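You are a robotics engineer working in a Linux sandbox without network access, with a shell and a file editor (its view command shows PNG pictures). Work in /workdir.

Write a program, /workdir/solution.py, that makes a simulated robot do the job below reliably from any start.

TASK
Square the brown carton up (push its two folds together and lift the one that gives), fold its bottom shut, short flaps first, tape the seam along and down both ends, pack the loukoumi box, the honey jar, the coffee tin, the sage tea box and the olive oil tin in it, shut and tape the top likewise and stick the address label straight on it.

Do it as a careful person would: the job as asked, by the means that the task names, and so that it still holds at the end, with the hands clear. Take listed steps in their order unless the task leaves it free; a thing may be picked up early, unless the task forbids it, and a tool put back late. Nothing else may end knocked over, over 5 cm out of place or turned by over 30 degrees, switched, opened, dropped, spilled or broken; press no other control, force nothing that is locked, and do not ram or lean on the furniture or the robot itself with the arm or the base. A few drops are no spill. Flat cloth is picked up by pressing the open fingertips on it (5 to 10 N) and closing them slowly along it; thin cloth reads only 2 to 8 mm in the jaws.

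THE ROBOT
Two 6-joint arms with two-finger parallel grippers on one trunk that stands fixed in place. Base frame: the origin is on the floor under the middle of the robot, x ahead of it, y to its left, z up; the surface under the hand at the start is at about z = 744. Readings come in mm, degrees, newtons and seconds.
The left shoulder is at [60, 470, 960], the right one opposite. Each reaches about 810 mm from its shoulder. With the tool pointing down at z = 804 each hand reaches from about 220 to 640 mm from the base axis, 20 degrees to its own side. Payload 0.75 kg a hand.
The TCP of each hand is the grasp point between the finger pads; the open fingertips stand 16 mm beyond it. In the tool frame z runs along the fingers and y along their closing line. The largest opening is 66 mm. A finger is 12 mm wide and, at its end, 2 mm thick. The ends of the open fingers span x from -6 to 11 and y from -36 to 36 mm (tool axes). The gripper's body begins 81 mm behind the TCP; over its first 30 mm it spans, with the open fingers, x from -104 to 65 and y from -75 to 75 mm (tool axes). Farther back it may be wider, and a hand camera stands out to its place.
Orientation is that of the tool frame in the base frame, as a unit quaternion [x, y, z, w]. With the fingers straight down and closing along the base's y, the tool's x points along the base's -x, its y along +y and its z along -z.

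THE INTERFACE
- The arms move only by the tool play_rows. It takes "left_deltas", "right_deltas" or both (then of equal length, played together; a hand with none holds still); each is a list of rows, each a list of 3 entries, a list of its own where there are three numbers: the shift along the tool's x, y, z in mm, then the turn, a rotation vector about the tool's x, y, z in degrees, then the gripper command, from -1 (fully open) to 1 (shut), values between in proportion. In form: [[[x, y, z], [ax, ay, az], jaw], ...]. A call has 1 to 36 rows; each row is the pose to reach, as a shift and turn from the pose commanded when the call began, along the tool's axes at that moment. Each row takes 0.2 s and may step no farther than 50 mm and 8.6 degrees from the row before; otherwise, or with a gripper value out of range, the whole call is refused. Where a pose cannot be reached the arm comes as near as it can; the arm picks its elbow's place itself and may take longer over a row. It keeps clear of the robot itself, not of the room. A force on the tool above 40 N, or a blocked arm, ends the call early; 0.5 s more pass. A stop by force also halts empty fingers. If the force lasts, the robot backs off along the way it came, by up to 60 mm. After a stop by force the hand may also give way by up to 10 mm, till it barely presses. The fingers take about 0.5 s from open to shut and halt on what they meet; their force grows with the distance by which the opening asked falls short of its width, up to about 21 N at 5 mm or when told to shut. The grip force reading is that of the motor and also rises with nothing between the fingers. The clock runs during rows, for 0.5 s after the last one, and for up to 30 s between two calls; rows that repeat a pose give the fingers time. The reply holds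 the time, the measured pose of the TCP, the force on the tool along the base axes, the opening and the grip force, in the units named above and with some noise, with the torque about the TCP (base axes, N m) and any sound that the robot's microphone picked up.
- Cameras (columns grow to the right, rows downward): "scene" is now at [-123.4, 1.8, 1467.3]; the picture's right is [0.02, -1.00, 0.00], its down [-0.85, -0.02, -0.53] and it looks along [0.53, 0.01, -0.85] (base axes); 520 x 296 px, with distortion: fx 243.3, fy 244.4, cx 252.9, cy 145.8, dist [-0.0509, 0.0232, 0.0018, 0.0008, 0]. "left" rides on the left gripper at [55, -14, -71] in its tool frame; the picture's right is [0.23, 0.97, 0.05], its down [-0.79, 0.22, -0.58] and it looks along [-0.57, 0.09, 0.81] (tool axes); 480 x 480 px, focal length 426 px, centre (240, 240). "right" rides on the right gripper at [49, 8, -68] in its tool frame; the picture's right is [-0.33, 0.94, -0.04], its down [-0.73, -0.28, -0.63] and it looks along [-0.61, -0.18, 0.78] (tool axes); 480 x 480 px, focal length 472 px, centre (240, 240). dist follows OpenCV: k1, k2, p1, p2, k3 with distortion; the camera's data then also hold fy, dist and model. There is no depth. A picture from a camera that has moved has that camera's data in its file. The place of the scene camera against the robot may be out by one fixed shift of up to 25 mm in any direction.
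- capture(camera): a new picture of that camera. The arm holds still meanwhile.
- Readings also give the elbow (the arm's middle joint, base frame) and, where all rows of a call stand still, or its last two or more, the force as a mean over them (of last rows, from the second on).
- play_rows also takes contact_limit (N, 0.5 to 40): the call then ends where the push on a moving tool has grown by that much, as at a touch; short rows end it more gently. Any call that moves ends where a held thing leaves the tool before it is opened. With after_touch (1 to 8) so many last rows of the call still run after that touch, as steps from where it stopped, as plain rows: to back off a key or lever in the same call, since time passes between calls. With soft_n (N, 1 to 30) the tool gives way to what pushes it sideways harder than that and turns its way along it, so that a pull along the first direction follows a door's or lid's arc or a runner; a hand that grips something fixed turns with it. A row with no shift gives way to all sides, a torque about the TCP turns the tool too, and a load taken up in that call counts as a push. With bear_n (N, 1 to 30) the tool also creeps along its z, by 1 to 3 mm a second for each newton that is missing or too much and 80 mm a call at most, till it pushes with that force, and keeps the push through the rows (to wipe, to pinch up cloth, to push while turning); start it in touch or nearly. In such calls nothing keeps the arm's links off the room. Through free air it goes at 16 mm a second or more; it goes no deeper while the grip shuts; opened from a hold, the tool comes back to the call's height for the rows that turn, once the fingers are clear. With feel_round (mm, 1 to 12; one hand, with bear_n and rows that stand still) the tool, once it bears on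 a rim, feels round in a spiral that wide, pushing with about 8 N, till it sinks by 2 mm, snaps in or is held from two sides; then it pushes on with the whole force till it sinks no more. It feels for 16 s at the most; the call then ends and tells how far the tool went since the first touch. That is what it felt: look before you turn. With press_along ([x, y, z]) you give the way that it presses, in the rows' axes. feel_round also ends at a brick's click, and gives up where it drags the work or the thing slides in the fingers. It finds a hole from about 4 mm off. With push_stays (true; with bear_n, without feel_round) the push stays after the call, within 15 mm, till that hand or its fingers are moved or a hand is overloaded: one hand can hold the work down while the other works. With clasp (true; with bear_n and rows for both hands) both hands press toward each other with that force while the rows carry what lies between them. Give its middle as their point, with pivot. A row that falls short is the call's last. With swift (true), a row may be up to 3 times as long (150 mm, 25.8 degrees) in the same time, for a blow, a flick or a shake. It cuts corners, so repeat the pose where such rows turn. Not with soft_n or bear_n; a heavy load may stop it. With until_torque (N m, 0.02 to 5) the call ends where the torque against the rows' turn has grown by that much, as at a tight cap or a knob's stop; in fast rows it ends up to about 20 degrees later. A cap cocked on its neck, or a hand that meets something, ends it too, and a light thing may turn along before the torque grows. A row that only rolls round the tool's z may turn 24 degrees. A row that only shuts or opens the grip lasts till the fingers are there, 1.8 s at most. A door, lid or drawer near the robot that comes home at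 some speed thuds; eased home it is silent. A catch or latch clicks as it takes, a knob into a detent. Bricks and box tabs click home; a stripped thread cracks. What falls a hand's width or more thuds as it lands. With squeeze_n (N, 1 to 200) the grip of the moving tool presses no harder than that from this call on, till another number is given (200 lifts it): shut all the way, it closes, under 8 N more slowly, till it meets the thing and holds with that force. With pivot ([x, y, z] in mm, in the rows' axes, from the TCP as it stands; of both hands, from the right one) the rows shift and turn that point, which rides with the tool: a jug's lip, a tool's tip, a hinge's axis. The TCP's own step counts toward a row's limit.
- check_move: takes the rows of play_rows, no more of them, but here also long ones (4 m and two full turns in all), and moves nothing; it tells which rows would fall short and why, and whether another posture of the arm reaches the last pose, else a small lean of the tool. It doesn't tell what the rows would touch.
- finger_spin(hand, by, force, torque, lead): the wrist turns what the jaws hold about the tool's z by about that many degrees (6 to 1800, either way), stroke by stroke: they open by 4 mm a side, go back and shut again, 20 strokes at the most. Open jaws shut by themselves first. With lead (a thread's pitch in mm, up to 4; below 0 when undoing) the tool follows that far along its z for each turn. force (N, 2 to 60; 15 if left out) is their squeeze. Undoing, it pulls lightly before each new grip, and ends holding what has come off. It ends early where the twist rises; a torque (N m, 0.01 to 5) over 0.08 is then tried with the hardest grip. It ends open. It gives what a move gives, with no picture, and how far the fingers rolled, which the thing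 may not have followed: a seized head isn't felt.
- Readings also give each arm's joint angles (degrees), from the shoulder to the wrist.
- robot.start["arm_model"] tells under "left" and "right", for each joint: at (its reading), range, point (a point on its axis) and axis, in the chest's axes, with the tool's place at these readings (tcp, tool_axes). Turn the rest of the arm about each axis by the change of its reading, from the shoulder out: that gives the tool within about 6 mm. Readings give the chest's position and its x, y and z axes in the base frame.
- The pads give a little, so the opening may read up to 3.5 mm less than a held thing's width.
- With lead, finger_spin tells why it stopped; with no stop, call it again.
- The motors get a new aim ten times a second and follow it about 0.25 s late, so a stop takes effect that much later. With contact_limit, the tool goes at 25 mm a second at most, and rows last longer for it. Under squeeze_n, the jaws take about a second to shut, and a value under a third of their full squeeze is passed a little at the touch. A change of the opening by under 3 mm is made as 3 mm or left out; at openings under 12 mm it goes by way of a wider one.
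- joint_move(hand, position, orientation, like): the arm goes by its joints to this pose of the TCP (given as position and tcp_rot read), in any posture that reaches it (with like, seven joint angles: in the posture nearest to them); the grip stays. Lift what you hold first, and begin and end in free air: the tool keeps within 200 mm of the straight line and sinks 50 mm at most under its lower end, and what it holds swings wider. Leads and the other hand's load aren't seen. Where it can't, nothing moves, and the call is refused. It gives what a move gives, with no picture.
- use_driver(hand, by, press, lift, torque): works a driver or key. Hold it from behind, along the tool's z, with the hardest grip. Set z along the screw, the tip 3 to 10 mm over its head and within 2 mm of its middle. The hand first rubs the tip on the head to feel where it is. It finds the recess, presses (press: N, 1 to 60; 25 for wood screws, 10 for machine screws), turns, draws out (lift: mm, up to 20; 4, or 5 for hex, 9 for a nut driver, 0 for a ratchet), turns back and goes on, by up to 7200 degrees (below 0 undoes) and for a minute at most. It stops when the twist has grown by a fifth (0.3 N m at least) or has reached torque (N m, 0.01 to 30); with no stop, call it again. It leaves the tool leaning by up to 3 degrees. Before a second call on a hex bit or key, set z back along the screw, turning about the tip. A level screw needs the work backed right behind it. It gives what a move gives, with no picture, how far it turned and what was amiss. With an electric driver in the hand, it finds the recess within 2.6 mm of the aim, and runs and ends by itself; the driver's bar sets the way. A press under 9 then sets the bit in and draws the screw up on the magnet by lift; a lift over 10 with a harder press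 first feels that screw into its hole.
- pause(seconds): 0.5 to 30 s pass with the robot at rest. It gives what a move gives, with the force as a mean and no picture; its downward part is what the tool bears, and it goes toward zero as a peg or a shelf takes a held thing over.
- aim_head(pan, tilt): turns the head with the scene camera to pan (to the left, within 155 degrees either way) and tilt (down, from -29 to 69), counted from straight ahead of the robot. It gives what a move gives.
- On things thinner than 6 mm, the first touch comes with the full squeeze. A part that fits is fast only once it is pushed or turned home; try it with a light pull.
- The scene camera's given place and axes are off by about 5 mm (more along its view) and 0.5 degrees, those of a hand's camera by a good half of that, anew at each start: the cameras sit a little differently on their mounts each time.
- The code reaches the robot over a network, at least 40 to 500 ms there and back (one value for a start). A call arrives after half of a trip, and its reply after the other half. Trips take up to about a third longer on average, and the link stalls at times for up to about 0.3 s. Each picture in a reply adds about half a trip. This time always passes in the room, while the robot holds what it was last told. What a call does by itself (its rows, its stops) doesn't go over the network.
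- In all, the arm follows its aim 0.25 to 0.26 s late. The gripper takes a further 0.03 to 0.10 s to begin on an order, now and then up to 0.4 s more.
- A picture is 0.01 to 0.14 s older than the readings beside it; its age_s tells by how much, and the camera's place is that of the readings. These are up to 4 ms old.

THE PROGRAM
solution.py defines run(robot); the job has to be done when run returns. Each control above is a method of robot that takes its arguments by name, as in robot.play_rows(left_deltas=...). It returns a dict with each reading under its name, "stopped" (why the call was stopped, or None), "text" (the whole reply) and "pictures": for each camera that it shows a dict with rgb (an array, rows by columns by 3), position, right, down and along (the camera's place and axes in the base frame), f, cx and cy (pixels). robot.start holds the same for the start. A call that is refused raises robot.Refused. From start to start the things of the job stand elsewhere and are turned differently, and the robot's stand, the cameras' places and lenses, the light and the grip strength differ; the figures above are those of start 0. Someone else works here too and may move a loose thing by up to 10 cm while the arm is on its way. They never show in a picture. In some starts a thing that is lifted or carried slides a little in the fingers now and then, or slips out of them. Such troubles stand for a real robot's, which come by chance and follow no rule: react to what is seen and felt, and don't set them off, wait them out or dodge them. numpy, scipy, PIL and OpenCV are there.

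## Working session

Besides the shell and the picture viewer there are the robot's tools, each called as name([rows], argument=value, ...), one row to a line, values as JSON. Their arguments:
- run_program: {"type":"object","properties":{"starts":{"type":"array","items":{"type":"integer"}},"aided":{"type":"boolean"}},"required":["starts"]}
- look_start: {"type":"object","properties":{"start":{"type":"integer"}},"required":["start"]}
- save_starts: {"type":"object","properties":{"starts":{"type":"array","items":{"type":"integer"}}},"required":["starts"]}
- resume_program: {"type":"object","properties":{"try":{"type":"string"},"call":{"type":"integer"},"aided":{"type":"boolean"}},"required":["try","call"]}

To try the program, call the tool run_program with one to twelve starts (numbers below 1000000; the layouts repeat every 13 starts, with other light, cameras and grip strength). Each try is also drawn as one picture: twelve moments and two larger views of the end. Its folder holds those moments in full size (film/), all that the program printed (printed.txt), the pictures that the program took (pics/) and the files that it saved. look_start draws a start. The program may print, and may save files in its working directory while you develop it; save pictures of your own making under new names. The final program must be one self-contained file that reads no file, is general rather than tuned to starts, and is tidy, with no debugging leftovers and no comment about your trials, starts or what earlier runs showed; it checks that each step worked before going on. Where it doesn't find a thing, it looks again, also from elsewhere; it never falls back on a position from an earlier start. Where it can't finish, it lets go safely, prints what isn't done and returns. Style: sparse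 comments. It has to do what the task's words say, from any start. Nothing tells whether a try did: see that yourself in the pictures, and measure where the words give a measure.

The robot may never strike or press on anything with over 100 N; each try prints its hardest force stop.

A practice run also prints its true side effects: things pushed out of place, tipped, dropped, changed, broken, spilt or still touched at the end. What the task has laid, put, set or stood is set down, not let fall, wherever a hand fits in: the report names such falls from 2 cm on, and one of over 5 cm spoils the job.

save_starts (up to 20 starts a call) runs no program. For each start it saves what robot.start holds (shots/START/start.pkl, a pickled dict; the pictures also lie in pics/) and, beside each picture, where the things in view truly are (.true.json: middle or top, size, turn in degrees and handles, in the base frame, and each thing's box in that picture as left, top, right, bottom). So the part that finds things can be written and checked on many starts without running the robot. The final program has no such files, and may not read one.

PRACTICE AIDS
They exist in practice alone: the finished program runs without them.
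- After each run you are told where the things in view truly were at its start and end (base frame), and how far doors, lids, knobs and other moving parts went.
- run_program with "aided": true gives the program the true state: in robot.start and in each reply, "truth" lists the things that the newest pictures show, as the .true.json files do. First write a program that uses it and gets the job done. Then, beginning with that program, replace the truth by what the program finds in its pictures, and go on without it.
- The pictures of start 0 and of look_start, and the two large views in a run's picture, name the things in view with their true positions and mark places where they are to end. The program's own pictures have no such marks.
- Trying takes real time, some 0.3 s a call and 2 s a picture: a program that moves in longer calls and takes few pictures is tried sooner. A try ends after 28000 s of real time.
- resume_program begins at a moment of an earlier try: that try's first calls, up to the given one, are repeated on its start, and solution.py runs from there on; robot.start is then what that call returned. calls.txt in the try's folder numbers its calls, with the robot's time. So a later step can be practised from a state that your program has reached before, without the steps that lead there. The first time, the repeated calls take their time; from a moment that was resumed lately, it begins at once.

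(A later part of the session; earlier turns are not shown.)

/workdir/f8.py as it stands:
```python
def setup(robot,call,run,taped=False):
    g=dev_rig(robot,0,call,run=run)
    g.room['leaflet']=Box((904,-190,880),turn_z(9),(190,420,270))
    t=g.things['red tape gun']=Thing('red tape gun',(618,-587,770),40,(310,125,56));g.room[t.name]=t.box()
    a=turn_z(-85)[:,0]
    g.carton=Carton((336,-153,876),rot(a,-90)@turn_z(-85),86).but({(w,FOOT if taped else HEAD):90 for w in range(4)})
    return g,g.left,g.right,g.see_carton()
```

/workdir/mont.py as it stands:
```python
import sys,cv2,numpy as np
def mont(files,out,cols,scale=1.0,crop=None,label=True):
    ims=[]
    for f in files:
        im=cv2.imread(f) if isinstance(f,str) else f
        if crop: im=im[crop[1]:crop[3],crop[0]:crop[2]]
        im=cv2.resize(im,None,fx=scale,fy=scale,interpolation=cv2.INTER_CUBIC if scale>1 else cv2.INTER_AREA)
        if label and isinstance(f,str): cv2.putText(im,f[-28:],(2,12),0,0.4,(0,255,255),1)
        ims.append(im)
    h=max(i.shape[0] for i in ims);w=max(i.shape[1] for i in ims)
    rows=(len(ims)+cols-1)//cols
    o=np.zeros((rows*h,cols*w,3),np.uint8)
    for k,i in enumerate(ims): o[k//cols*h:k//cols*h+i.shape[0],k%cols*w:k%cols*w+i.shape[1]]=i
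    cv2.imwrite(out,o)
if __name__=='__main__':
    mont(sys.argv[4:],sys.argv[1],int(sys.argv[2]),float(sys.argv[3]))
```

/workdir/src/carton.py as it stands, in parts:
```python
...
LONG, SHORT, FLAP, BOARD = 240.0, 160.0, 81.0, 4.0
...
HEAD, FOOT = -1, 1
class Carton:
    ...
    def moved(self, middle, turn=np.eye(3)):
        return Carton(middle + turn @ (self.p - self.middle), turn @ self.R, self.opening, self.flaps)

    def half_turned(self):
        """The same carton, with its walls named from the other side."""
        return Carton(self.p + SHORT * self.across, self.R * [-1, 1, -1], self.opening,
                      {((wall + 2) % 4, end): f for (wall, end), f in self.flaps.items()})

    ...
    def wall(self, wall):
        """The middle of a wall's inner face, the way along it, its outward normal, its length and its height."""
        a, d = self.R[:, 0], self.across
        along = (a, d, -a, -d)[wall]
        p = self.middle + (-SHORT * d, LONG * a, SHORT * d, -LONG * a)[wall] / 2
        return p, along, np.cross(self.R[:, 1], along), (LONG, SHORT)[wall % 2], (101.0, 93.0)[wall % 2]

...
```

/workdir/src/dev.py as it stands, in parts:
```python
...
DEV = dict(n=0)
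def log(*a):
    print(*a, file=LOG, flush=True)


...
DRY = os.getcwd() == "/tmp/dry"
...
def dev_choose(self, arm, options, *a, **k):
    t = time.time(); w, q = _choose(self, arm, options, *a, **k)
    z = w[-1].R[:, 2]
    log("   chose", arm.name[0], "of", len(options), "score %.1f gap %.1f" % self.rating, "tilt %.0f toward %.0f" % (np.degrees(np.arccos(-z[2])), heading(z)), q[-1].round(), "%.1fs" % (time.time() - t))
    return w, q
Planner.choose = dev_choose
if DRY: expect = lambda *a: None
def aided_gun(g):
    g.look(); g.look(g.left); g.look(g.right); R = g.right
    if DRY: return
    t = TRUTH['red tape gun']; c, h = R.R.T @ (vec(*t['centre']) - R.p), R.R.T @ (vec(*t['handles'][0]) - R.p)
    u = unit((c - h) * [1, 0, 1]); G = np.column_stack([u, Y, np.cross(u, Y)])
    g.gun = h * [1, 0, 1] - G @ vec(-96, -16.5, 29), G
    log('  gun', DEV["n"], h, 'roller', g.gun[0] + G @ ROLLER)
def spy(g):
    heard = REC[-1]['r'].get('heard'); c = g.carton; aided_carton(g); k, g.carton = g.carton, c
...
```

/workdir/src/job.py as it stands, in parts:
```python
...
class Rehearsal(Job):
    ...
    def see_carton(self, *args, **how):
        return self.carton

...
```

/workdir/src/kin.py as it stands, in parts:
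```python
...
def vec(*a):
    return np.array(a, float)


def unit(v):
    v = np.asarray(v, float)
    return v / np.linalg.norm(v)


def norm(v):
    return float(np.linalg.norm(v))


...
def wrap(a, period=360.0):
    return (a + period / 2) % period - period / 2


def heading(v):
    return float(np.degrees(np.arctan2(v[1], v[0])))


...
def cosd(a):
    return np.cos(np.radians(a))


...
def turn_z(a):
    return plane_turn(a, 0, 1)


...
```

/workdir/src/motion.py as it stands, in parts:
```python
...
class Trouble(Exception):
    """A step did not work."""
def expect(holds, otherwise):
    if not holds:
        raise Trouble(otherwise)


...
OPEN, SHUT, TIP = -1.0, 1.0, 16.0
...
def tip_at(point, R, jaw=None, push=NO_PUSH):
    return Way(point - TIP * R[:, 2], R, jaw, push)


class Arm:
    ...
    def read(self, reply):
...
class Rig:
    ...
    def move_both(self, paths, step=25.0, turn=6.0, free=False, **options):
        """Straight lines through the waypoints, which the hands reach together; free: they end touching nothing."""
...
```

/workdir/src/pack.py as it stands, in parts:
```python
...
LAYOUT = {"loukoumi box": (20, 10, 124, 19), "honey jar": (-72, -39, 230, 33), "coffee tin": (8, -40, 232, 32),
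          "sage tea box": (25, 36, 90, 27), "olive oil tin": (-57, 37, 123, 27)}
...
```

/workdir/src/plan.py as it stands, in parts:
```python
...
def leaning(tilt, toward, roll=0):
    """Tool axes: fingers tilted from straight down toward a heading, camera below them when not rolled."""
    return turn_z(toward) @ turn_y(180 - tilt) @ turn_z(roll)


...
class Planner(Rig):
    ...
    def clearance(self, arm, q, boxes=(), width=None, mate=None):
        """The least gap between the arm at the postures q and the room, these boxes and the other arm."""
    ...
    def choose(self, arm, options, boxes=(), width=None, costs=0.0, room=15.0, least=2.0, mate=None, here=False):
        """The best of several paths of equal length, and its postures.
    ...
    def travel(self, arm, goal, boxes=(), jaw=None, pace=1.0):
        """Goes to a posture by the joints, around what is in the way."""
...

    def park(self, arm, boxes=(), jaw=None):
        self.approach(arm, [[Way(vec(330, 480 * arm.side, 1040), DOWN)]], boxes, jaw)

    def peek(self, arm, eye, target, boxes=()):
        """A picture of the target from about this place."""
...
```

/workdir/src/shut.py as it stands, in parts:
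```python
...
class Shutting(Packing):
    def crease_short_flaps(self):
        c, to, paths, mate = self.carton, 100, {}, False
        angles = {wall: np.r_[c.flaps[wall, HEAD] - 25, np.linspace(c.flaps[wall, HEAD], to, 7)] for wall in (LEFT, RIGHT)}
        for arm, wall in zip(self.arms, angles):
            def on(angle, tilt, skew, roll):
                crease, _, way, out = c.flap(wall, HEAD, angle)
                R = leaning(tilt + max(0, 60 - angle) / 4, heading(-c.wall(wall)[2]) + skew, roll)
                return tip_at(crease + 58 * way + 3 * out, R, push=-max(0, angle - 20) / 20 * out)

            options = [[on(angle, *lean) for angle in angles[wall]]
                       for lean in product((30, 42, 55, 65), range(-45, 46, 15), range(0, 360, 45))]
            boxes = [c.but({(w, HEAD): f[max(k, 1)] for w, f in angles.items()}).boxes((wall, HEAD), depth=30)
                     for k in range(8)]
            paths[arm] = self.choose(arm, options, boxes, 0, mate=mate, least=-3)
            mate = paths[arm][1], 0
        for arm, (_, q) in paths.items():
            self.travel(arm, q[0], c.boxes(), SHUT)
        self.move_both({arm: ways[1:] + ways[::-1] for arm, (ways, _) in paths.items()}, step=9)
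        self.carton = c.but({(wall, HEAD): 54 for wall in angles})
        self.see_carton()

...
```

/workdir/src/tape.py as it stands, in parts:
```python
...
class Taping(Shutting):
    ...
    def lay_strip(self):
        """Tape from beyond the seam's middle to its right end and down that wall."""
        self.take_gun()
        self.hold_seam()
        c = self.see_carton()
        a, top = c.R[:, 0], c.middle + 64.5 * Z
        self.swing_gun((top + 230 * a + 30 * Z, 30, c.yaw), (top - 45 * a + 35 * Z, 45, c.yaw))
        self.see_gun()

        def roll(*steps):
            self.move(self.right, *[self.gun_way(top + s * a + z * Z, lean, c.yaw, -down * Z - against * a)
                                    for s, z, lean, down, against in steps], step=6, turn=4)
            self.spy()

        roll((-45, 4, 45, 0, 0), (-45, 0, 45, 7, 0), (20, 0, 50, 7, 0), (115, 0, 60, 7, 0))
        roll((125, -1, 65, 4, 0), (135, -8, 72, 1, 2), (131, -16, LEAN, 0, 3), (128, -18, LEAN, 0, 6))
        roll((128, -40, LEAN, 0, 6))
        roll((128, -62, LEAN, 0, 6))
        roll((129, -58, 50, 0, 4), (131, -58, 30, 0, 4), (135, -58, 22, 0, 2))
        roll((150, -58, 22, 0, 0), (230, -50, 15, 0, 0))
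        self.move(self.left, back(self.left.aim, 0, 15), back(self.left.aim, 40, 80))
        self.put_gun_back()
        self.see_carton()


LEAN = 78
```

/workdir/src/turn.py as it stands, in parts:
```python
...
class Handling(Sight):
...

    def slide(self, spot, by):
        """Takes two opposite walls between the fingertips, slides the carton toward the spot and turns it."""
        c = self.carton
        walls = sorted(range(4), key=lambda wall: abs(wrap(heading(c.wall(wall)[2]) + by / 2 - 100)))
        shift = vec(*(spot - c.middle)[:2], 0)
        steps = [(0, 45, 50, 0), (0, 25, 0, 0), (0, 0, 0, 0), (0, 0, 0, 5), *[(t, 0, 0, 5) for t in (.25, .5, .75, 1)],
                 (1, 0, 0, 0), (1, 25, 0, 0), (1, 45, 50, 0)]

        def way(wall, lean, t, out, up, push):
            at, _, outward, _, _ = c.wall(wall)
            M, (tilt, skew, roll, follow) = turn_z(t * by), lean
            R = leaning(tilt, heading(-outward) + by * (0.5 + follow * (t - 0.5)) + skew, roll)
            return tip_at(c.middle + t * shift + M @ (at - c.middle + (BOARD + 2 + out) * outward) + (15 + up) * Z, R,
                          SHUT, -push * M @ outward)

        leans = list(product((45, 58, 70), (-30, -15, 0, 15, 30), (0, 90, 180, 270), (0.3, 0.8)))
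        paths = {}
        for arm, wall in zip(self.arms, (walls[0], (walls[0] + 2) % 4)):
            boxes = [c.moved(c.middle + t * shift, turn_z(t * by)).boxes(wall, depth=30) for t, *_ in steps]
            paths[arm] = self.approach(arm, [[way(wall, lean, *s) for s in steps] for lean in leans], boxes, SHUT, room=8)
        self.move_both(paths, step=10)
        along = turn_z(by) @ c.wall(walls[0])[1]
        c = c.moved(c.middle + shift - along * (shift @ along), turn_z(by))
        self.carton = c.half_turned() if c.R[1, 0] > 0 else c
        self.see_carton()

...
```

resume_program(try="061_start0", call=360, aided=true)

```text
start 0: the program ran to its end; ended at 978 s after 152 calls; force stops 0; side effects: none; picture: runs/063_start0/film.png
truly, at the start (base frame, mm): loukoumi box middle [358.0, 102.0, 761.0], turned 27.0 degrees; brown carton inside top [418.0, -147.0, 828.0], turned -81.0 degrees; honey jar middle [561.0, 271.0, 775.0], turned -93.0 degrees; coffee tin middle [426.0, 236.0, 782.0], turned 5.0 degrees; sage tea box middle [335.0, 230.0, 779.0], turned -167.0 degrees; olive oil tin middle [671.0, 144.0, 782.0], turned -80.0 degrees; address label middle [486.0, 102.0, 819.0], turned -76.0 degrees; brown carton left bottom flap middle [370.0, -115.0, 753.0], turned to 0.0 degrees (shut 90.0, open 0.0); brown carton front bottom flap middle [372.0, -155.0, 746.0], turned to 0.0 degrees (shut 90.0, open 0.0); label feeder middle [511.0, 108.0, 782.0], turned -76.0 degrees; brown carton left wall middle [456.0, -101.0, 753.0], turned to 2.0 degrees (shut 90.0, open 0.0); brown carton back bottom flap middle [398.0, -313.0, 756.0], turned to 0.0 degrees (shut 90.0, open 0.0); brown carton left top flap middle [542.0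, -87.0, 753.0], turned to 0.0 degrees (shut 90.0, open 0.0); brown carton back wall middle [488.0, -298.0, 756.0], turned to 178.0 degrees (shut 90.0, open 0.0); brown carton front top flap middle [552.0, -126.0, 746.0], turned to 0.0 degrees (shut 90.0, open 0.0); brown carton back top flap middle [578.0, -284.0, 756.0], turned to 0.0 degrees (shut 90.0, open 0.0)
truly, at the end (base frame, mm): brown carton middle [505.0, -71.0, 797.0], turned -45.0 degrees; address label middle [486.0, 102.0, 819.0], turned -76.0 degrees; brown carton right wall middle [535.0, -218.0, 797.0], turned to 87.6 degrees (shut 90.0, open 0.0); brown carton right top flap middle [506.0, -190.0, 844.0], turned to 89.9 degrees (shut 90.0, open 0.0); brown carton left wall middle [364.0, -45.0, 797.0], turned to 87.6 degrees (shut 90.0, open 0.0); brown carton left top flap middle [393.0, -73.0, 844.0], turned to 89.9 degrees (shut 90.0, open 0.0); brown carton back top flap middle [423.0, -163.0, 847.0], turned to 90.2 degrees (shut 90.0, open 0.0); brown carton back wall middle [394.0, -191.0, 797.0], turned to 92.4 degrees (shut 90.0, open 0.0); brown carton front top flap middle [476.0, -100.0, 847.0], turned to 90.2 degrees (shut 90.0, open 0.0); red tape gun middle [619.0, -589.0, 773.0], turned 41.0 degrees; label feeder middle [511.0, 108.0, 782.0], turned -76.0 degrees; leaflet middle [904.0, -190.0, 877.0], turned -94.0 degrees
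truly, parts that move: brown carton left bottom flap turns from 90 (shut) to 0 (open) degrees: 0 at the start, 0 to 89.8 on the way, 89.7 at the end; brown carton front bottom flap turns from 90 (shut) to 0 (open) degrees: 0 at the start, 0 to 90 on the way, 90 at the end; brown carton left wall turns from 90 (shut) to 0 (open) degrees: 2 at the start, 2 to 87.6 on the way, 87.6 at the end; brown carton back bottom flap turns from 90 (shut) to 0 (open) degrees: 0 at the start, 0 to 90 on the way, 90 at the end; brown carton left top flap turns from 90 (shut) to 0 (open) degrees: 0 at the start, -0.1 to 100.6 on the way, 89.9 at the end; brown carton back wall turns from 90 (shut) to 0 (open) degrees: 178 at the start, 92.4 to 178 on the way, 92.4 at the end; brown carton front top flap turns from 90 (shut) to 0 (open) degrees: 0 at the start, 0 to 90.3 on the way, 90.2 at the end; brown carton back top flap turns from 90 (shut) to 0 (open) degrees: 0 at the start, 0 to 90.3 on the way, 90.2 at the end
```

```bash
cd /workdir && ./lc
```

```text
 C 363 mid [436 -253 797] yaw -91 up [0.0, -1.0, 0.0] open 92 H[0, 1, 1, 0] F[90, 90, 90, 90]
 C 369 mid [433 -181 797] yaw -91 up [0.0, -1.0, 0.0] open 92 H[0, 1, 1, 0] F[90, 90, 90, 90]
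 C 376 mid [433 -181 797] yaw -91 up [-0.0, -1.0, -0.0] open 92 H[0, 49, 0, 47] F[90, 90, 90, 90]
 C 383 mid [433 -181 797] yaw -91 up [-0.0, -1.0, 0.0] open 92 H[0, 98, 0, 101] F[90, 90, 90, 90]
 C 388 mid [433 -181 797] yaw -91 up [-0.0, -1.0, 0.0] open 92 H[0, 90, 90, 101] F[90, 90, 90, 90]
 C 398 mid [433 -181 797] yaw -91 up [0.0, -1.0, 0.0] open 92 H[0, 99, 90, 90] F[90, 90, 90, 90]
 C 403 mid [437 -183 797] yaw -89 up [0.0, -1.0, -0.0] open 92 H[90, 90, 90, 90] F[90, 90, 90, 90]
 C 407 mid [434 -182 797] yaw -87 up [0.0, -1.0, 0.0] open 92 H[47, 89, 53, 89] F[90, 90, 90, 90]
 gun 417 [-9 0.9 1.6] roller [14.7 -35.5 234.4]
 C 422 mid [434 -182 797] yaw -87 up [-0.0, -1.0, -0.0] open 92 H[90, 90, 90, 90] F[90, 90, 90, 90]
 gun 426 [-4.4 2.6 4.4] roller [20.3 -35.5 237.1]
427 !! ['heard: rip, rip, rip, rip']
 C 431 mid [434 -182 797] yaw -87 up [-0.0, -1.0, -0.0] open 92 H[90, 90, 90, 90] F[90, 90, 90, 90]
 roller s 113 z 1 o 2 lean 60 21.7 [-9 4 -1] 
432 !! ['heard: rip']
 C 435 mid [434 -182 797] yaw -87 up [-0.0, -1.0, -0.0] open 92 H[90, 90, 90, 90] F[90, 90, 90, 90]
 roller s 132 z -8 o 3 lean 78 21.7 [1 -11 3] rip
 C 439 mid [434 -181 797] yaw -87 up [-0.0, -1.0, -0.0] open 92 H[90, 90, 90, 90] F[90, 90, 90, 90]
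 roller s 132 z -8 o 4 lean 83 22.0 [1 -11 6] 
 C 443 mid [433 -178 797] yaw -88 up [0.0, -1.0, -0.0] open 92 H[90, 90, 90, 90] F[90, 90, 90, 90]
 roller s 133 z -8 o 7 lean 88 23.6 [-7 -8 11] 
444 !! ['heard: rip, rip']
 C 448 mid [433 -176 797] yaw -88 up [0.0, -1.0, -0.0] open 92 H[90, 90, 90, 90] F[90, 90, 90, 90]
 roller s 67 z 2 o 12 lean 37 27.4 [-2 -2 14] 
449 !! ['heard: snap']
 C 452 mid [433 -176 797] yaw -88 up [-0.0, -1.0, -0.0] open 92 H[90, 90, 90, 90] F[90, 90, 90, 90]
 roller s 255 z -45 o 12 lean 9 22.8 [-10 1 -9] snap
 C 461 mid [433 -176 797] yaw -88 up [0.0, -1.0, 0.0] open 92 H[90, 90, 90, 90] F[90, 90, 90, 90]
 C 470 mid [451 -134 797] yaw -53 up [-0.0, -1.0, 0.0] open 92 H[90, 90, 90, 90] F[90, 90, 90, 90]
 C 476 mid [453 -136 797] yaw -49 up [-0.0, -1.0, 0.0] open 92 H[90, 90, 90, 90] F[90, 90, 90, 90]
 C 482 mid [452 -135 797] yaw -48 up [-0.0, -1.0, -0.0] open 92 H[90, 90, 90, 90] F[90, 90, 90, 90]
 C 488 mid [452 -134 797] yaw -48 up [-0.0, -1.0, 0.0] open 92 H[90, 90, 90, 90] F[90, 90, 90, 90]
 C 494 mid [451 -133 797] yaw -47 up [0.0, -1.0, -0.0] open 92 H[90, 90, 90, 90] F[90, 90, 90, 90]
 C 500 mid [450 -132 797] yaw -46 up [-0.0, -1.0, -0.0] open 92 H[90, 90, 90, 90] F[90, 90, 90, 90]
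 C 506 mid [450 -132 797] yaw -46 up [0.0, -1.0, -0.0] open 92 H[90, 90, 90, 90] F[90, 90, 90, 90]
 C 512 mid [450 -131 797] yaw -45 up [-0.0, -1.0, 0.0] open 92 H[90, 90, 90, 90] F[90, 90, 90, 90]
Traceback (most recent call last):
<run_path>.Trouble: the carton does not turn
```

```bash
cd /workdir && ./lg | grep -v pic | sed -n '/C 461/,/C 482/p' | cut -c1-190; python3 sheet.py last lrs 428 464 6 0.45
```

```text
 C 461 mid [433 -176 797] yaw -88 up [0.0, -1.0, 0.0] open 92 H[90, 90, 90, 90] F[90, 90, 90, 90]
 chose r of 270 score -0.6 gap 96.0 tilt 23 toward 122 [-0 20 101 20 73 -106] 0.0s
462 r p [435 -406 882] e [1 0 0.9] [0.2 -0.2 -0.1] q [-0 20 101 21 73 -108] F [10 0 -3] w 66.1
 chose l of 120 score -3.1 gap 10.6 tilt 70 toward -51 [78 35 108 44 -39 63] 0.0s
464 l p [418 9 866] e [-0.4 -0.4 -1.2] [0 0.3 0.2] q [45 35 108 -35 -35 116] F [0 -2 4] w 0.0
 chose r of 120 score -1.6 gap 11.1 tilt 58 toward 114 [3 56 53 53 97 -118] 0.0s
465 r p [443 -358 871] e [-0.1 2.1 0.4] [-0 -0.1 0.1] q [-8 30 106 57 78 -139] F [2 0 3] w 0.0
466 l p [266 -76 854] e [1 -0.3 3 ] [-0.5 -0.1 0.5] q [77 37 106 42 -38 69] F [3 -10 -9] w 0.0
466 r p [550 -285 854] e [-0.8 -0.1 0.7] [-0.1 0.2 -0.2] q [3 56 56 53 94 -122] F [1 -0 -6] w 0.0
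467 l p [263 -72 869] e [3.3 0.2 2.2] [-0.4 -0.3 0.4] q [78 35 108 44 -38 67] F [4 -9 -9] w 0.0
467 r p [557 -288 871] e [-0.1 0.2 0.9] [-0.1 0.2 -0.2] q [3 56 53 53 97 -120] F [0 0 -5] w 0.0
 C 470 mid [451 -134 797] yaw -53 up [-0.0, -1.0, 0.0] open 92 H[90, 90, 90, 90] F[90, 90, 90, 90]
 chose l of 120 score -1.5 gap 20.2 tilt 70 toward -54 [77 34 109 37 -37 67] 0.0s
471 l p [340 12 869] e [1.6 -1.3 1.5] [-0.3 -0.3 0.2] q [58 29 121 -1 -39 94] F [5 -9 -8] w 0.0
 chose r of 120 score -1.0 gap 9.9 tilt 58 toward 111 [2 54 57 54 94 -118] 0.0s
472 r p [560 -281 871] e [-0 1.3 1.1] [0.3 0.3 0.1] q [3 52 62 56 88 -119] F [18 1 -5] w 0.0
473 l p [263 -72 870] e [2.8 -0.3 2.3] [-0.4 -0 0.3] q [76 34 109 38 -36 71] F [3 -9 -8] w 0.0
473 r p [557 -289 872] e [0.4 -0.3 2 ] [-0 0.2 -0.1] q [2 54 57 54 94 -120] F [2 1 -5] w 0.0
 C 476 mid [453 -136 797] yaw -49 up [-0.0, -1.0, 0.0] open 92 H[90, 90, 90, 90] F[90, 90, 90, 90]
 chose l of 120 score -1.3 gap 19.5 tilt 70 toward -53 [78 34 108 40 -38 65] 0.0s
477 l p [333 5 870] e [1.1 -1 2.4] [-0.1 -0.1 -0.1] q [60 29 121 6 -38 91] F [4 -8 -7] w 0.0
 chose r of 120 score -0.9 gap 10.4 tilt 58 toward 112 [2 55 55 53 95 -118] 0.0s
478 r p [571 -278 872] e [0.5 -1.2 1.5] [0 0.1 0 ] q [3 56 54 56 92 -117] F [-15 -2 1] w 0.0
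479 l p [262 -70 868] e [2.5 1.5 1 ] [-0.1 0.2 0.3] q [77 34 109 41 -36 69] F [3 -9 -8] w 0.0
479 r p [556 -290 872] e [-0.9 -0.7 1.6] [0 0.1 0.1] q [3 55 56 54 95 -120] F [2 0 -6] w 0.0
 C 482 mid [452 -135 797] yaw -48 up [-0.0, -1.0, -0.0] open 92 H[90, 90, 90, 90] F[90, 90, 90, 90]
23
```

View /workdir/v/a.png

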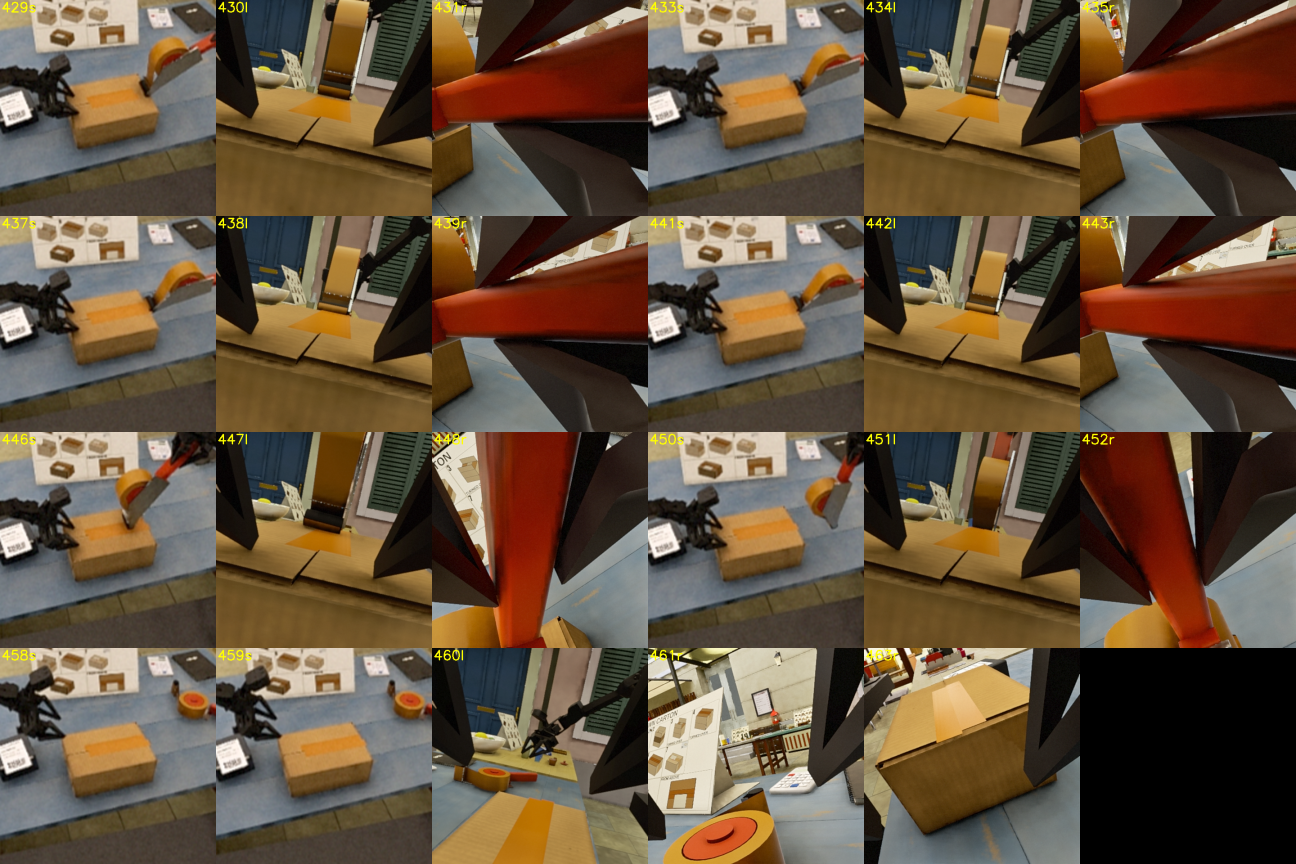

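```bash
cd /workdir; grep -l "122" e*.py old/* 2>/dev/null; cat e7.py | cut -c1-220; for r in 050 051 052 053; do echo == $r; grep -e roller -e heard runs/${r}_start0/log.txt | cut -c1-120 | head -24; done
```

```text
e3.py
def fold_pair(g,c,jobs,end,to,r=58,tilts=(20,30,40,50),keep=False):
    plans={};mate=False
    fs={wall:np.r_[c.flaps[wall,end]-25,np.linspace(c.flaps[wall,end],to,7)] for wall,s in jobs.values()}
    for arm,(wall,s) in jobs.items():
        def on(f,R):
            p,al,way,out=c.flap(wall,end,f)
            return tip_at(p+s*al+r*way+3*out,R)
        h=heading(-c.wall(wall)[2])
        opts=[[on(f,leaning(t+e*max(0,60-f)/60,h+d,roll)) for f in fs[wall]] for t in tilts for e in (0,15) for d in range(-60,61,15) for roll in range(-180,180,30)]
        boxes=[c.but({(w,end):max(f[k],c.flaps[w,end]) for w,f in fs.items()}).boxes((wall,end),depth=30) for k in range(8)]
        w,q=g.choose(arm,opts,boxes,0,mate=mate,least=-3);mate=(q,0);plans[arm]=w,q
    for arm,(w,q) in plans.items(): g.travel(arm,q[0],c.boxes(),SHUT)
    g.move_both({a:w[1:] for a,(w,q) in plans.items()},step=8);see(g,c);g.look(g.right)
    if not keep: g.move_both({a:w[-2::-1] for a,(w,q) in plans.items()},step=12)
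    return see(g,c)
def main(robot):
    g=dev_rig(robot,0,72,run=27);L,R=g.arms;T=g.table
    g.room['leaflet']=Box((904,-190,880),turn_z(9),(190,420,270))
    a=turn_z(-85)[:,0]
    c=see(g,Carton((326,-148,876),rot(a,-90)@turn_z(-85),82).but({(LEFT,BOTTOM):38}))
    for to in (90,105,120):
        c=fold_pair(g,c,{L:(LEFT,0),R:(RIGHT,0)},BOTTOM,to)
    c=fold_pair(g,c,{R:(RIGHT,0)},BOTTOM,150,tilts=(0,5,10))
    g.call('pause',seconds=20);see(g,c);g.look(L)
== 050
  roller [ 22.8 -32.1 236.2]
168   !! ['heard: snap, rip']
174   !! ['heard: rip']
189   !! ['heard: snap, rip']
195   !! ['heard: rip']
216   !! ['heard: snap']
== 051
  roller [ 20.4 -32.6 237. ]
160   !! ['heard: rip']
163   !! ['heard: rip']
166   !! ['heard: rip']
169   !! ['heard: rip']
172   !! ['heard: rip']
181   !! ['heard: snap']
== 052
  roller [ 20.4 -32.6 237. ]
160   !! ['heard: rip, rip']
175   !! ['heard: snap']
184   !! ['heard: rip']
190   !! ['heard: rip']
193   !! ['heard: rip']
208   !! ['heard: snap']
== 053
```

```bash
cd /workdir && ls runs/051_start0; for r in 051 052; do echo == $r; f=$(ls runs/${r}_start0/*.py | head -1); sed -n '/^def main/,$p' $f | cut -c1-240; grep -v -e pic -e chose runs/${r}_start0/log.txt | grep -v ' [lr] p ' | cut -c1-130 | head -30; done
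```

```text
calls.txt
film
film.png
log.txt
pics
printed.txt
rec.pkl
solution.py
views.pkl
== 051
def main(robot):
    g,L,R,c=setup(robot,156,46);T=g.table
    g.look(R);gun_fix(R)
    g.call('aim_head',pan=-25,tilt=48)
    gun_probe(g,c,[(30,0,-30,6),(50,0,-20,6),(70,0,-10,6),(90,0,0,6),(110,0,8,6),(115,10,0),(200,10,-10),(240,-84,-10)])
    gun_put(g,(618,-587),40)
    a,n=c.R[:,0],c.R[:,2];top=c.middle+52.5*Z
    g.peek(R,top+90*a+220*Z,top+50*a,c.boxes())
    u=vec(cosd(41),sind(41),0);p=vec(619,-588,T+53)+140*u-51*np.cross(Z,u);g.peek(R,p+vec(0,0,135),p,c.boxes())
   C mid [ 421. -231.  876.] yaw -91 up [0.0, -1.0, -0.0] open 88 B[90, 90, 90, 90] T[0, 0, 0, 0]
  roller [ 20.4 -32.6 237. ]
160   !! ['heard: rip']
@ 160 (30, 0, -30, 6) s 24 z 0 o 0 d -32 21.7 [-7.  0. -5.] rip
163   !! ['heard: rip']
@ 163 (50, 0, -20, 6) s 42 z 0 o -1 d -22 21.7 [-9. -2. -7.] rip
166   !! ['heard: rip']
@ 166 (70, 0, -10, 6) s 65 z 0 o -2 d -11 21.7 [-9. -2. -9.] rip
169   !! ['heard: rip']
@ 169 (90, 0, 0, 6) s 82 z -0 o -2 d -2 21.7 [-10.  -6. -10.] rip
172   !! ['heard: rip']
@ 172 (110, 0, 8, 6) s 100 z -0 o -2 d 6 21.7 [-10.  -7. -10.] rip
@ 175 (115, 10, 0) s 109 z 11 o 0 d -1 21.7 [14.  6.  8.] 
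@ 178 (200, 10, -10) s 194 z 11 o -2 d -11 21.7 [12.  1.  4.] 
181   !! ['heard: snap']
@ 181 (240, -84, -10) s 234 z -82 o 0 d -11 21.7 [11. -1.  1.] snap
{'name': 'red tape gun', 'centre': [618.0, -588.0, 773.0], 'size': [307.0, 125.0, 58.0], 'yaw': 41.0, 'tilt': 0, 'foot_top_z': [74
== 052
def main(robot):
    g,L,R,c=setup(robot,156,46);T=g.table
    g.look(R);gun_fix(R)
    g.call('aim_head',pan=-25,tilt=48)
    gun_probe(g,c,[(10,0,-80,8),(30,0,-80,8),(50,0,-85,8),(70,0,-90,8),(90,0,-92,8),(110,0,-92,8),(122,0,-88,4),(134,-6,-88,1,2),(132,-18,-90,0,6),(126,-18,-90,0,8),(122,-18,-90,0,10),(122,-35,-90,0,10),(122,-55,-90,0,10),(122,-75,-90,0,10)
    gun_put(g,(618,-587),40)
    a,n=c.R[:,0],c.R[:,2];top=c.middle+52.5*Z
    g.peek(R,top+300*a+80*Z,top+124*a-20*Z,c.boxes());see(g,c)
   C mid [ 421. -231.  876.] yaw -91 up [0.0, -1.0, -0.0] open 88 B[90, 90, 90, 90] T[0, 0, 0, 0]
  roller [ 20.4 -32.6 237. ]
160   !! ['heard: rip, rip']
@ 160 (10, 0, -80, 8) s 8 z -0 o -3 d -82 22.0 [2. 0. 2.] rip, rip
@ 163 (30, 0, -80, 8) s 27 z -1 o -2 d -82 22.0 [-7.  6. -0.] 
@ 166 (50, 0, -85, 8) s 48 z 1 o -2 d -87 22.0 [-7.  6. -1.] 
@ 169 (70, 0, -90, 8) s 67 z 1 o -1 d -92 22.0 [-7.  6.  0.] 
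@ 172 (90, 0, -92, 8) s 87 z -0 o -0 d -93 22.0 [-6.  6.  1.] 
175   !! ['heard: snap']
@ 175 (110, 0, -92, 8) s 107 z 1 o 1 d -94 22.0 [-6.  6.  1.] snap
@ 178 (122, 0, -88, 4) s 121 z 1 o -0 d -89 22.0 [ 1.  1. -8.] 
@ 181 (134, -6, -88, 1, 2) s 133 z -9 o 0 d -87 21.7 [-7.  8. -2.] 
184   !! ['heard: rip']
@ 184 (132, -18, -90, 0, 6) s 135 z -19 o 2 d -90 21.7 [ 1. -4. -1.] rip
@ 187 (126, -18, -90, 0, 8) s 129 z -18 o 2 d -90 21.7 [  8. -12.  -9.] 
190   !! ['heard: rip']
@ 190 (122, -18, -90, 0, 10) s 127 z -19 o 2 d -89 21.7 [  8. -13. -10.] rip
193   !! ['heard: rip']
@ 193 (122, -35, -90, 0, 10) s 126 z -36 o 6 d -89 21.7 [-1. -4.  1.] rip
@ 196 (122, -55, -90, 0, 10) s 127 z -57 o 5 d -89 22.0 [-5. -0.  1.] 
@ 199 (122, -75, -90, 0, 10) s 132 z -96 o 8 d -84 22.4 [-6.  2.  1.] 
@ 202 (124, -60, -70, 0, 8) s 132 z -75 o 4 d -65 23.2 [ 4. -6. -8.] 
@ 205 (124, -60, -50, 0, 8) s 132 z -65 o 3 d -46 23.2 [ 2. -2. -8.] 
208   !! ['heard: snap']
@ 208 (126, -60, -35, 0, 8) s 134 z -61 o 5 d -32 22.8 [ 2. -3. -9.] snap
@ 211 (130, -60, -20, 0, 6) s 144 z -54 o 10 d -16 23.2 [-1. -3. -7.] 
@ 214 (180, -60, -20) s 201 z -60 o 4 d -14 22.8 [ -8.   3. -10.] 
@ 217 (260, -84, -10) s 285 z -83 o 4 d -4 22.8 [ 4. -1.  1.] 
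{'name': 'red tape gun', 'centre': [618.0, -588.0, 773.0], 'size': [307.0, 125.0, 58.0], 'yaw': 40.0, 'tilt': 0, 'foot_top_z': [74
   C mid [ 422. -228.  876.] yaw -90 up [0.0, -1.0, 0.0] open 88 B[90, 90, 90, 90] T[0, 0, 0, 0]
```

```bash
cd /workdir && python3 - <<'E'
s=open('src/turn.py').read()
i=s.index('    def slide(self')
s=s[:i]+'''    def plan_slide(self, corner, shift, by):
        """Paths on which both open hands take opposite corners between their fingers and move the carton."""
        c, plans = self.carton, {}
        steps = [(0, 35, 65, 0), (0, 25, 0, 0), (0, 0, 0, 0), (0, 0, 0, 6), *[(t, 0, 0, 6) for t in np.linspace(0, 1, 7)],
                 (1, 0, 0, 6), (1, 0, 0, 0), (1, 25, 0, 0), (1, 35, 65, 0)]

        def way(walls, tilt, skew, roll, follow, t, out, up, push):
            at, along, outward, length, _ = c.wall(walls[0])
            M, outward = turn_z(t * by), outward + c.wall(walls[1])[2]
            edge = M @ (at + length / 2 * along + BOARD * outward - c.middle)
            inward, skew = M @ unit(-outward), skew + np.clip(by, -follow, follow) * (0.5 - t)
            at = c.middle + t * shift + edge + 33 * turn_z(-skew) @ inward - out * inward + (up + 22 - 0.2 * c.stand) * Z
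            return tip_at(at, leaning(tilt, heading(inward) + skew, roll), OPEN, -push * unit(edge))

        leans = [(tilt, skew, roll, follow) for tilt in (25, 40, 55, 68) for roll in (0, 180)
                 for skew, follow in ((0, 0), (0, 40), (-10, 20), (10, 20), (-20, 0), (20, 0))]
        costs = np.array([0.1 * abs(skew) + 0.06 * follow for _, skew, _, follow in leans])
        for arm, k in zip(self.arms, (corner, (corner + 2) % 4)):
            walls = k, (k + 1) % 4
            near = [*walls, *product(walls, (HEAD, FOOT))]
            boxes = [c.moved(c.middle + t * shift, turn_z(t * by)).boxes(*near, depth=65) for t, *_ in steps]
            plans[arm] = self.choose(arm, [[way(walls, *lean, *s) for s in steps] for lean in leans], boxes, 66, costs,
                                     room=8, mate=False)
        return plans

    def slide(self, spot, by):
        """Moves the carton to the spot and turns it by as much of the angle as the hands can in one go."""
        c = self.carton
        shift = vec(*(spot - c.middle)[:2], 0)
        for turn in np.sign(by) * np.arange(min(abs(by), 120), -0.1, -12):
            def askew(k):
                return abs(wrap(heading(c.wall(k)[2] + c.wall((k + 1) % 4)[2]) + turn / 2 - 112))

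            for corner in [k for k in sorted(range(4), key=askew) if askew(k) + abs(turn) / 2 < 80]:
                try:
                    plans = self.plan_slide(corner, shift, turn)
                except Trouble:
                    continue
                self.move_both(self.start_both(plans, c.boxes(), OPEN), step=12)
                c = c.moved(c.middle + shift, turn_z(turn))
                self.carton = c.half_turned() if c.R[1, 0] > 0 else c
                return turn + wrap(self.see_carton().yaw - c.yaw, 180)
        raise Trouble("no way to move the carton")

    def place(self, spot, by):
        """Turns the standing carton by this angle and brings it to the spot."""
        for _ in range(8):
            if abs(by) < 4 and norm((spot - self.carton.middle)[:2]) < 12:
                return
            by -= self.slide(spot, by)
        raise Trouble("the carton does not get to its place")
'''
open('src/turn.py','w').write(s)
s=open('src/plan.py').read()
s=s.replace('''    def park(self''','''    def start_both(self, plans, boxes, jaw):
        """Brings both hands to the beginnings of their paths; gives the rest of these."""
        for arm, (_, q) in plans.items():
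            if self.clearance(arm, q[0]) < min(15, self.clearance(arm, q[0], mate=False)) and arm is self.left:
                self.park(self.right, boxes)
            self.travel(arm, q[0], boxes, jaw)
        return {arm: ways[1:] for arm, (ways, _) in plans.items()}

    def park(self''')
open('src/plan.py','w').write(s)
s=open('src/shut.py').read()
s=s.replace('''        for arm, (_, q) in paths.items():
            self.travel(arm, q[0], c.boxes(), SHUT)
''','''        self.start_both(paths, c.boxes(), SHUT)
''')
open('src/shut.py','w').write(s)
s=open('src/tape.py').read()
a=s.index('        roll((125, -1, 65');b=s.index('        roll((150, -58')
s=s[:a]+'''        roll((122, 0, 64, 5, 0), (141, 0, 74, 0, 0), (142, -22, LEAN, 0, 0), (134, -22, LEAN, 0, 6))
        roll((134, -42, LEAN, 0, 6))
        roll((134, -66, LEAN, 0, 6))
        roll((134, -62, 50, 0, 4), (134, -62, 30, 0, 3), (136, -62, 22, 0, 2))
'''+s[b:]
s=s.replace("LEAN = 78","LEAN = 80")
open('src/tape.py','w').write(s)
E
cat > e8.py <<'E'

def main(robot):
    g,L,R,c=setup(robot,407,63,1);T=g.table
    for k in LAYOUT: del g.room[k]
    for k in (0,1):
        g.lay_strip()
        c=g.carton;g.peek(R,c.middle+300*c.R[:,0]+130*Z,c.middle+124*c.R[:,0]+20*Z,c.boxes())
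        if not k: g.place(vec(410,-180,0),180)
E
./mk f8.py e8.py && time python3 dry.py 63 407 | tail -3; grep -e chose -e " C " /tmp/dry/log.txt | cut -c1-150
```

```text
dry ok
   C 410 mid [ 434. -182.  797.] yaw -87 up [0.0, -1.0, 0.0] open 92 H[47, 89, 53, 89] F[90, 90, 90, 90]
   chose r of 5 score -4.3 gap 26.7 tilt 0 toward 0 [-21.  25.  62.   0.  93. -61.] 0.0s
   chose l of 18 score -1.3 gap 24.8 tilt 45 toward -87 [ 48.  48.  63.  45.  40. -67.] 0.0s
   C 427 mid [ 434. -182.  797.] yaw -87 up [0.0, -1.0, 0.0] open 92 H[90, 90, 90, 90] F[90, 90, 90, 90]
   C 436 mid [ 434. -182.  797.] yaw -87 up [0.0, -1.0, 0.0] open 92 H[90, 90, 90, 90] F[90, 90, 90, 90]
   C 440 mid [ 434. -182.  797.] yaw -87 up [0.0, -1.0, 0.0] open 92 H[90, 90, 90, 90] F[90, 90, 90, 90]
   C 444 mid [ 434. -182.  797.] yaw -87 up [0.0, -1.0, 0.0] open 92 H[90, 90, 90, 90] F[90, 90, 90, 90]
   C 448 mid [ 434. -182.  797.] yaw -87 up [0.0, -1.0, 0.0] open 92 H[90, 90, 90, 90] F[90, 90, 90, 90]
   C 453 mid [ 434. -182.  797.] yaw -87 up [0.0, -1.0, 0.0] open 92 H[90, 90, 90, 90] F[90, 90, 90, 90]
   C 457 mid [ 434. -182.  797.] yaw -87 up [0.0, -1.0, 0.0] open 92 H[90, 90, 90, 90] F[90, 90, 90, 90]
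   C 466 mid [ 434. -182.  797.] yaw -87 up [0.0, -1.0, 0.0] open 92 H[90, 90, 90, 90] F[90, 90, 90, 90]
   chose r of 270 score -0.5 gap 96.1 tilt 23 toward 123 [  -1.   20.  101.   20.   73. -106.] 0.0s
   chose l of 48 score -4.6 gap 9.0 tilt 40 toward -23 [ 82.  47.  60. -41.  57.  76.] 0.0s
   chose l of 48 score -2.6 gap 17.5 tilt 40 toward -17 [ 81.  46.  61. -42.  60.  81.] 0.0s
   chose r of 48 score -5.2 gap 16.2 tilt 25 toward 143 [  15.   52.   43.   20.  100. -126.] 0.0s
   C 475 mid [ 410. -180.  797.] yaw -63 up [0.0, -1.0, 0.0] open 92 H[90, 90, 90, 90] F[90, 90, 90, 90]
   chose l of 48 score -14.7 gap 4.7 tilt 40 toward -31 [ 82.  52.  49. -37.  57.  65.] 0.0s
   chose l of 48 score -6.8 gap 22.8 tilt 25 toward -43 [ 76.  48.  52. -15.  60.  38.] 0.0s
   chose r of 48 score -16.1 gap 22.9 tilt 25 toward 137 [  18.   62.   23.   23.  106. -115.] 0.0s
   C 482 mid [ 410. -180.  797.] yaw -159 up [-0.0, -1.0, -0.0] open 92 H[90, 90, 90, 90] F[90, 90, 90, 90]
   chose l of 48 score -13.4 gap 8.5 tilt 40 toward -21 [ 76.  37.  77. -44.  49.  80.] 0.0s
   chose r of 48 score -3.5 gap 31.8 tilt 25 toward 139 [  12.   39.   68.   20.   89. -130.] 0.0s
   C 489 mid [ 410. -180.  797.] yaw -87 up [-0.0, -1.0, -0.0] open 92 H[90, 90, 90, 90] F[90, 90, 90, 90]
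   chose r of 5 score -2.9 gap 26.7 tilt 0 toward 0 [-21.  25.  62.   0.  93. -61.] 0.0s
   chose l of 18 score -1.4 gap 35.7 tilt 45 toward -87 [ 50.  45.  70.  47.  36. 111.] 0.0s
   C 505 mid [ 410. -180.  797.] yaw -87 up [-0.0, -1.0, -0.0] open 92 H[90, 90, 90, 90] F[90, 90, 90, 90]
   C 514 mid [ 410. -180.  797.] yaw -87 up [-0.0, -1.0, -0.0] open 92 H[90, 90, 90, 90] F[90, 90, 90, 90]
   C 518 mid [ 410. -180.  797.] yaw -87 up [-0.0, -1.0, -0.0] open 92 H[90, 90, 90, 90] F[90, 90, 90, 90]
   C 522 mid [ 410. -180.  797.] yaw -87 up [-0.0, -1.0, -0.0] open 92 H[90, 90, 90, 90] F[90, 90, 90, 90]
   C 526 mid [ 410. -180.  797.] yaw -87 up [-0.0, -1.0, -0.0] open 92 H[90, 90, 90, 90] F[90, 90, 90, 90]
   C 531 mid [ 410. -180.  797.] yaw -87 up [-0.0, -1.0, -0.0] open 92 H[90, 90, 90, 90] F[90, 90, 90, 90]
   C 535 mid [ 410. -180.  797.] yaw -87 up [-0.0, -1.0, -0.0] open 92 H[90, 90, 90, 90] F[90, 90, 90, 90]
   C 544 mid [ 410. -180.  797.] yaw -87 up [-0.0, -1.0, -0.0] open 92 H[90, 90, 90, 90] F[90, 90, 90, 90]
   chose r of 270 score -0.5 gap 95.8 tilt 23 toward 123 [  -1.   17.  107.   20.   71. -107.] 0.0s
real	0m4.014s
user	0m3.911s
sys	0m0.209s
```

```bash
cd /workdir && python3 - <<'E'
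s=open('src/turn.py').read()
s=s.replace('''            at = c.middle + t * shift + edge + 33 * turn_z(-skew) @ inward - out * inward + (up + 22 - 0.2 * c.stand) * Z
''','''            out += 6 * cosd(tilt) + max(0, 0.6 * (19 - tilt))
            at = c.middle + t * shift + edge + 33 * turn_z(-skew) @ inward - out * inward + (up + 22 - 0.3 * tilt) * Z
''').replace("for tilt in (25, 40, 55, 68)","for tilt in (3, 14, 25, 40, 55, 68)")
s=s.replace('''        c, plans = self.carton, {}
        steps = [(0, 35''','''        c, plans, merit = self.carton, {}, 0.15 * abs(by)
        steps = [(0, 35''')
s=s.replace('''room=8, mate=False)
        return plans
''','''room=8, mate=False)
            merit += self.rating[0]
        return merit, by, plans
''')
a=s.index("        for turn in np.sign(by)");b=s.index("    def place(")
s=s[:a]+'''        found = []
        for turn, corner in product(np.sign(by) * np.arange(min(abs(by), 120), min(abs(by), 10) - 0.1, -10), range(4)):
            askew = wrap(heading(c.wall(corner)[2] + c.wall((corner + 1) % 4)[2]) + turn / 2 - 112)
            if abs(askew) + abs(turn) / 2 < 85:
                with suppress(Trouble):
                    found.append(self.plan_slide(corner, shift, turn))
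        expect(found, "no way to move the carton")
        _, turn, plans = max(found, key=lambda f: f[0] + 3 * (f[1] == by))
        self.move_both(self.start_both(plans, c.boxes(), OPEN), step=12)
        c = c.moved(c.middle + shift, turn_z(turn))
        self.carton = c.half_turned() if c.R[1, 0] > 0 else c
        return turn + wrap(self.see_carton().yaw - c.yaw, 180)

'''+s[b:]
open('src/turn.py','w').write(s)
s=open('src/dev.py').read()
s=s.replace('''    log("   chose",''','''    DEV[arm.name] = ("   chose",''').replace('''Planner.choose = dev_choose''','''Planner.choose = dev_choose
_travel = Planner.travel
def dev_travel(self, arm, goal, *a, **k):
    if arm.name in DEV: log(*DEV.pop(arm.name))
    _travel(self, arm, goal, *a, **k)
Planner.travel = dev_travel
_ps = Handling.plan_slide
def dev_ps(self, *a):
    r = _ps(self, *a); DRY and log("   ps", a[0], r[:2]); return r
Handling.plan_slide = dev_ps''')
open('src/dev.py','w').write(s)
E
./mk f8.py e8.py && time python3 dry.py 63 407 | tail -3; grep -e " ps " -e " C " /tmp/dry/log.txt | sed -n '9,$p' | sed 's/np.float64//g' | cut -c1-60 | head -50 | paste - - -
```

```text
dry ok
   C 466 mid [ 434. -182.  797.] yaw -87 up [0.0, -1.0, 0.0]	   ps 3 ((-11.345031307173084), (40.0))	   ps 3 ((-1.3836879335023182), (30.0))
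   ps 3 ((0.11199914025431357), (20.0))	   ps 3 ((-0.8227774911210578), (10.0))	   C 475 mid [ 410. -180.  797.] yaw -67 up [0.0, -1.0, 0.0]
   ps 2 ((-1.3568275337351494), (90.0))	   ps 2 ((3.849443759652991), (80.0))	   ps 2 ((3.9534564985505583), (70.0))
   ps 2 ((2.7347419742983443), (60.0))	   ps 2 ((1.9663305701955214), (50.0))	   ps 2 ((0.6837056183325119), (40.0))
   ps 2 ((-0.5424190102142483), (30.0))	   ps 2 ((-1.0954082659631823), (20.0))	   ps 3 ((-13.209750544236474), (20.0))
   ps 2 ((-2.3047389088372072), (10.0))	   ps 3 ((-3.173472690498982), (10.0))	   C 482 mid [ 410. -180.  797.] yaw -177 up [-0.0, -1.0, -0
   ps 0 ((-6.923305260206633), (20.0))	   ps 0 ((-1.9538954931246382), (10.0))	   C 490 mid [ 410. -180.  797.] yaw -167 up [-0.0, -1.0, -0
   ps 0 ((-8.402880418693211), (10.0))	   C 498 mid [ 410. -180.  797.] yaw -157 up [-0.0, -1.0, -0	   ps 3 ((-2.8478022471893287), (70.0))
   ps 3 ((-2.396887459169048), (60.0))	   ps 3 ((-0.519711997978106), (50.0))	   ps 3 ((-1.665634238197294), (40.0))
   ps 3 ((-2.838057910095781), (30.0))	   ps 3 ((-4.065849289884996), (20.0))	   ps 3 ((-5.218222980663813), (10.0))
   C 505 mid [ 410. -180.  797.] yaw -87 up [-0.0, -1.0, -0.	   C 520 mid [ 410. -180.  797.] yaw -87 up [-0.0, -1.0, -0.	   C 529 mid [ 410. -180.  797.] yaw -87 up [-0.0, -1.0, -0.
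   C 533 mid [ 410. -180.  797.] yaw -87 up [-0.0, -1.0, -0.	   C 537 mid [ 410. -180.  797.] yaw -87 up [-0.0, -1.0, -0.	   C 541 mid [ 410. -180.  797.] yaw -87 up [-0.0, -1.0, -0.
   C 546 mid [ 410. -180.  797.] yaw -87 up [-0.0, -1.0, -0.	   C 550 mid [ 410. -180.  797.] yaw -87 up [-0.0, -1.0, -0.	   C 559 mid [ 410. -180.  797.] yaw -87 up [-0.0, -1.0, -0.
real	0m14.608s
user	0m14.672s
sys	0m0.090s
```

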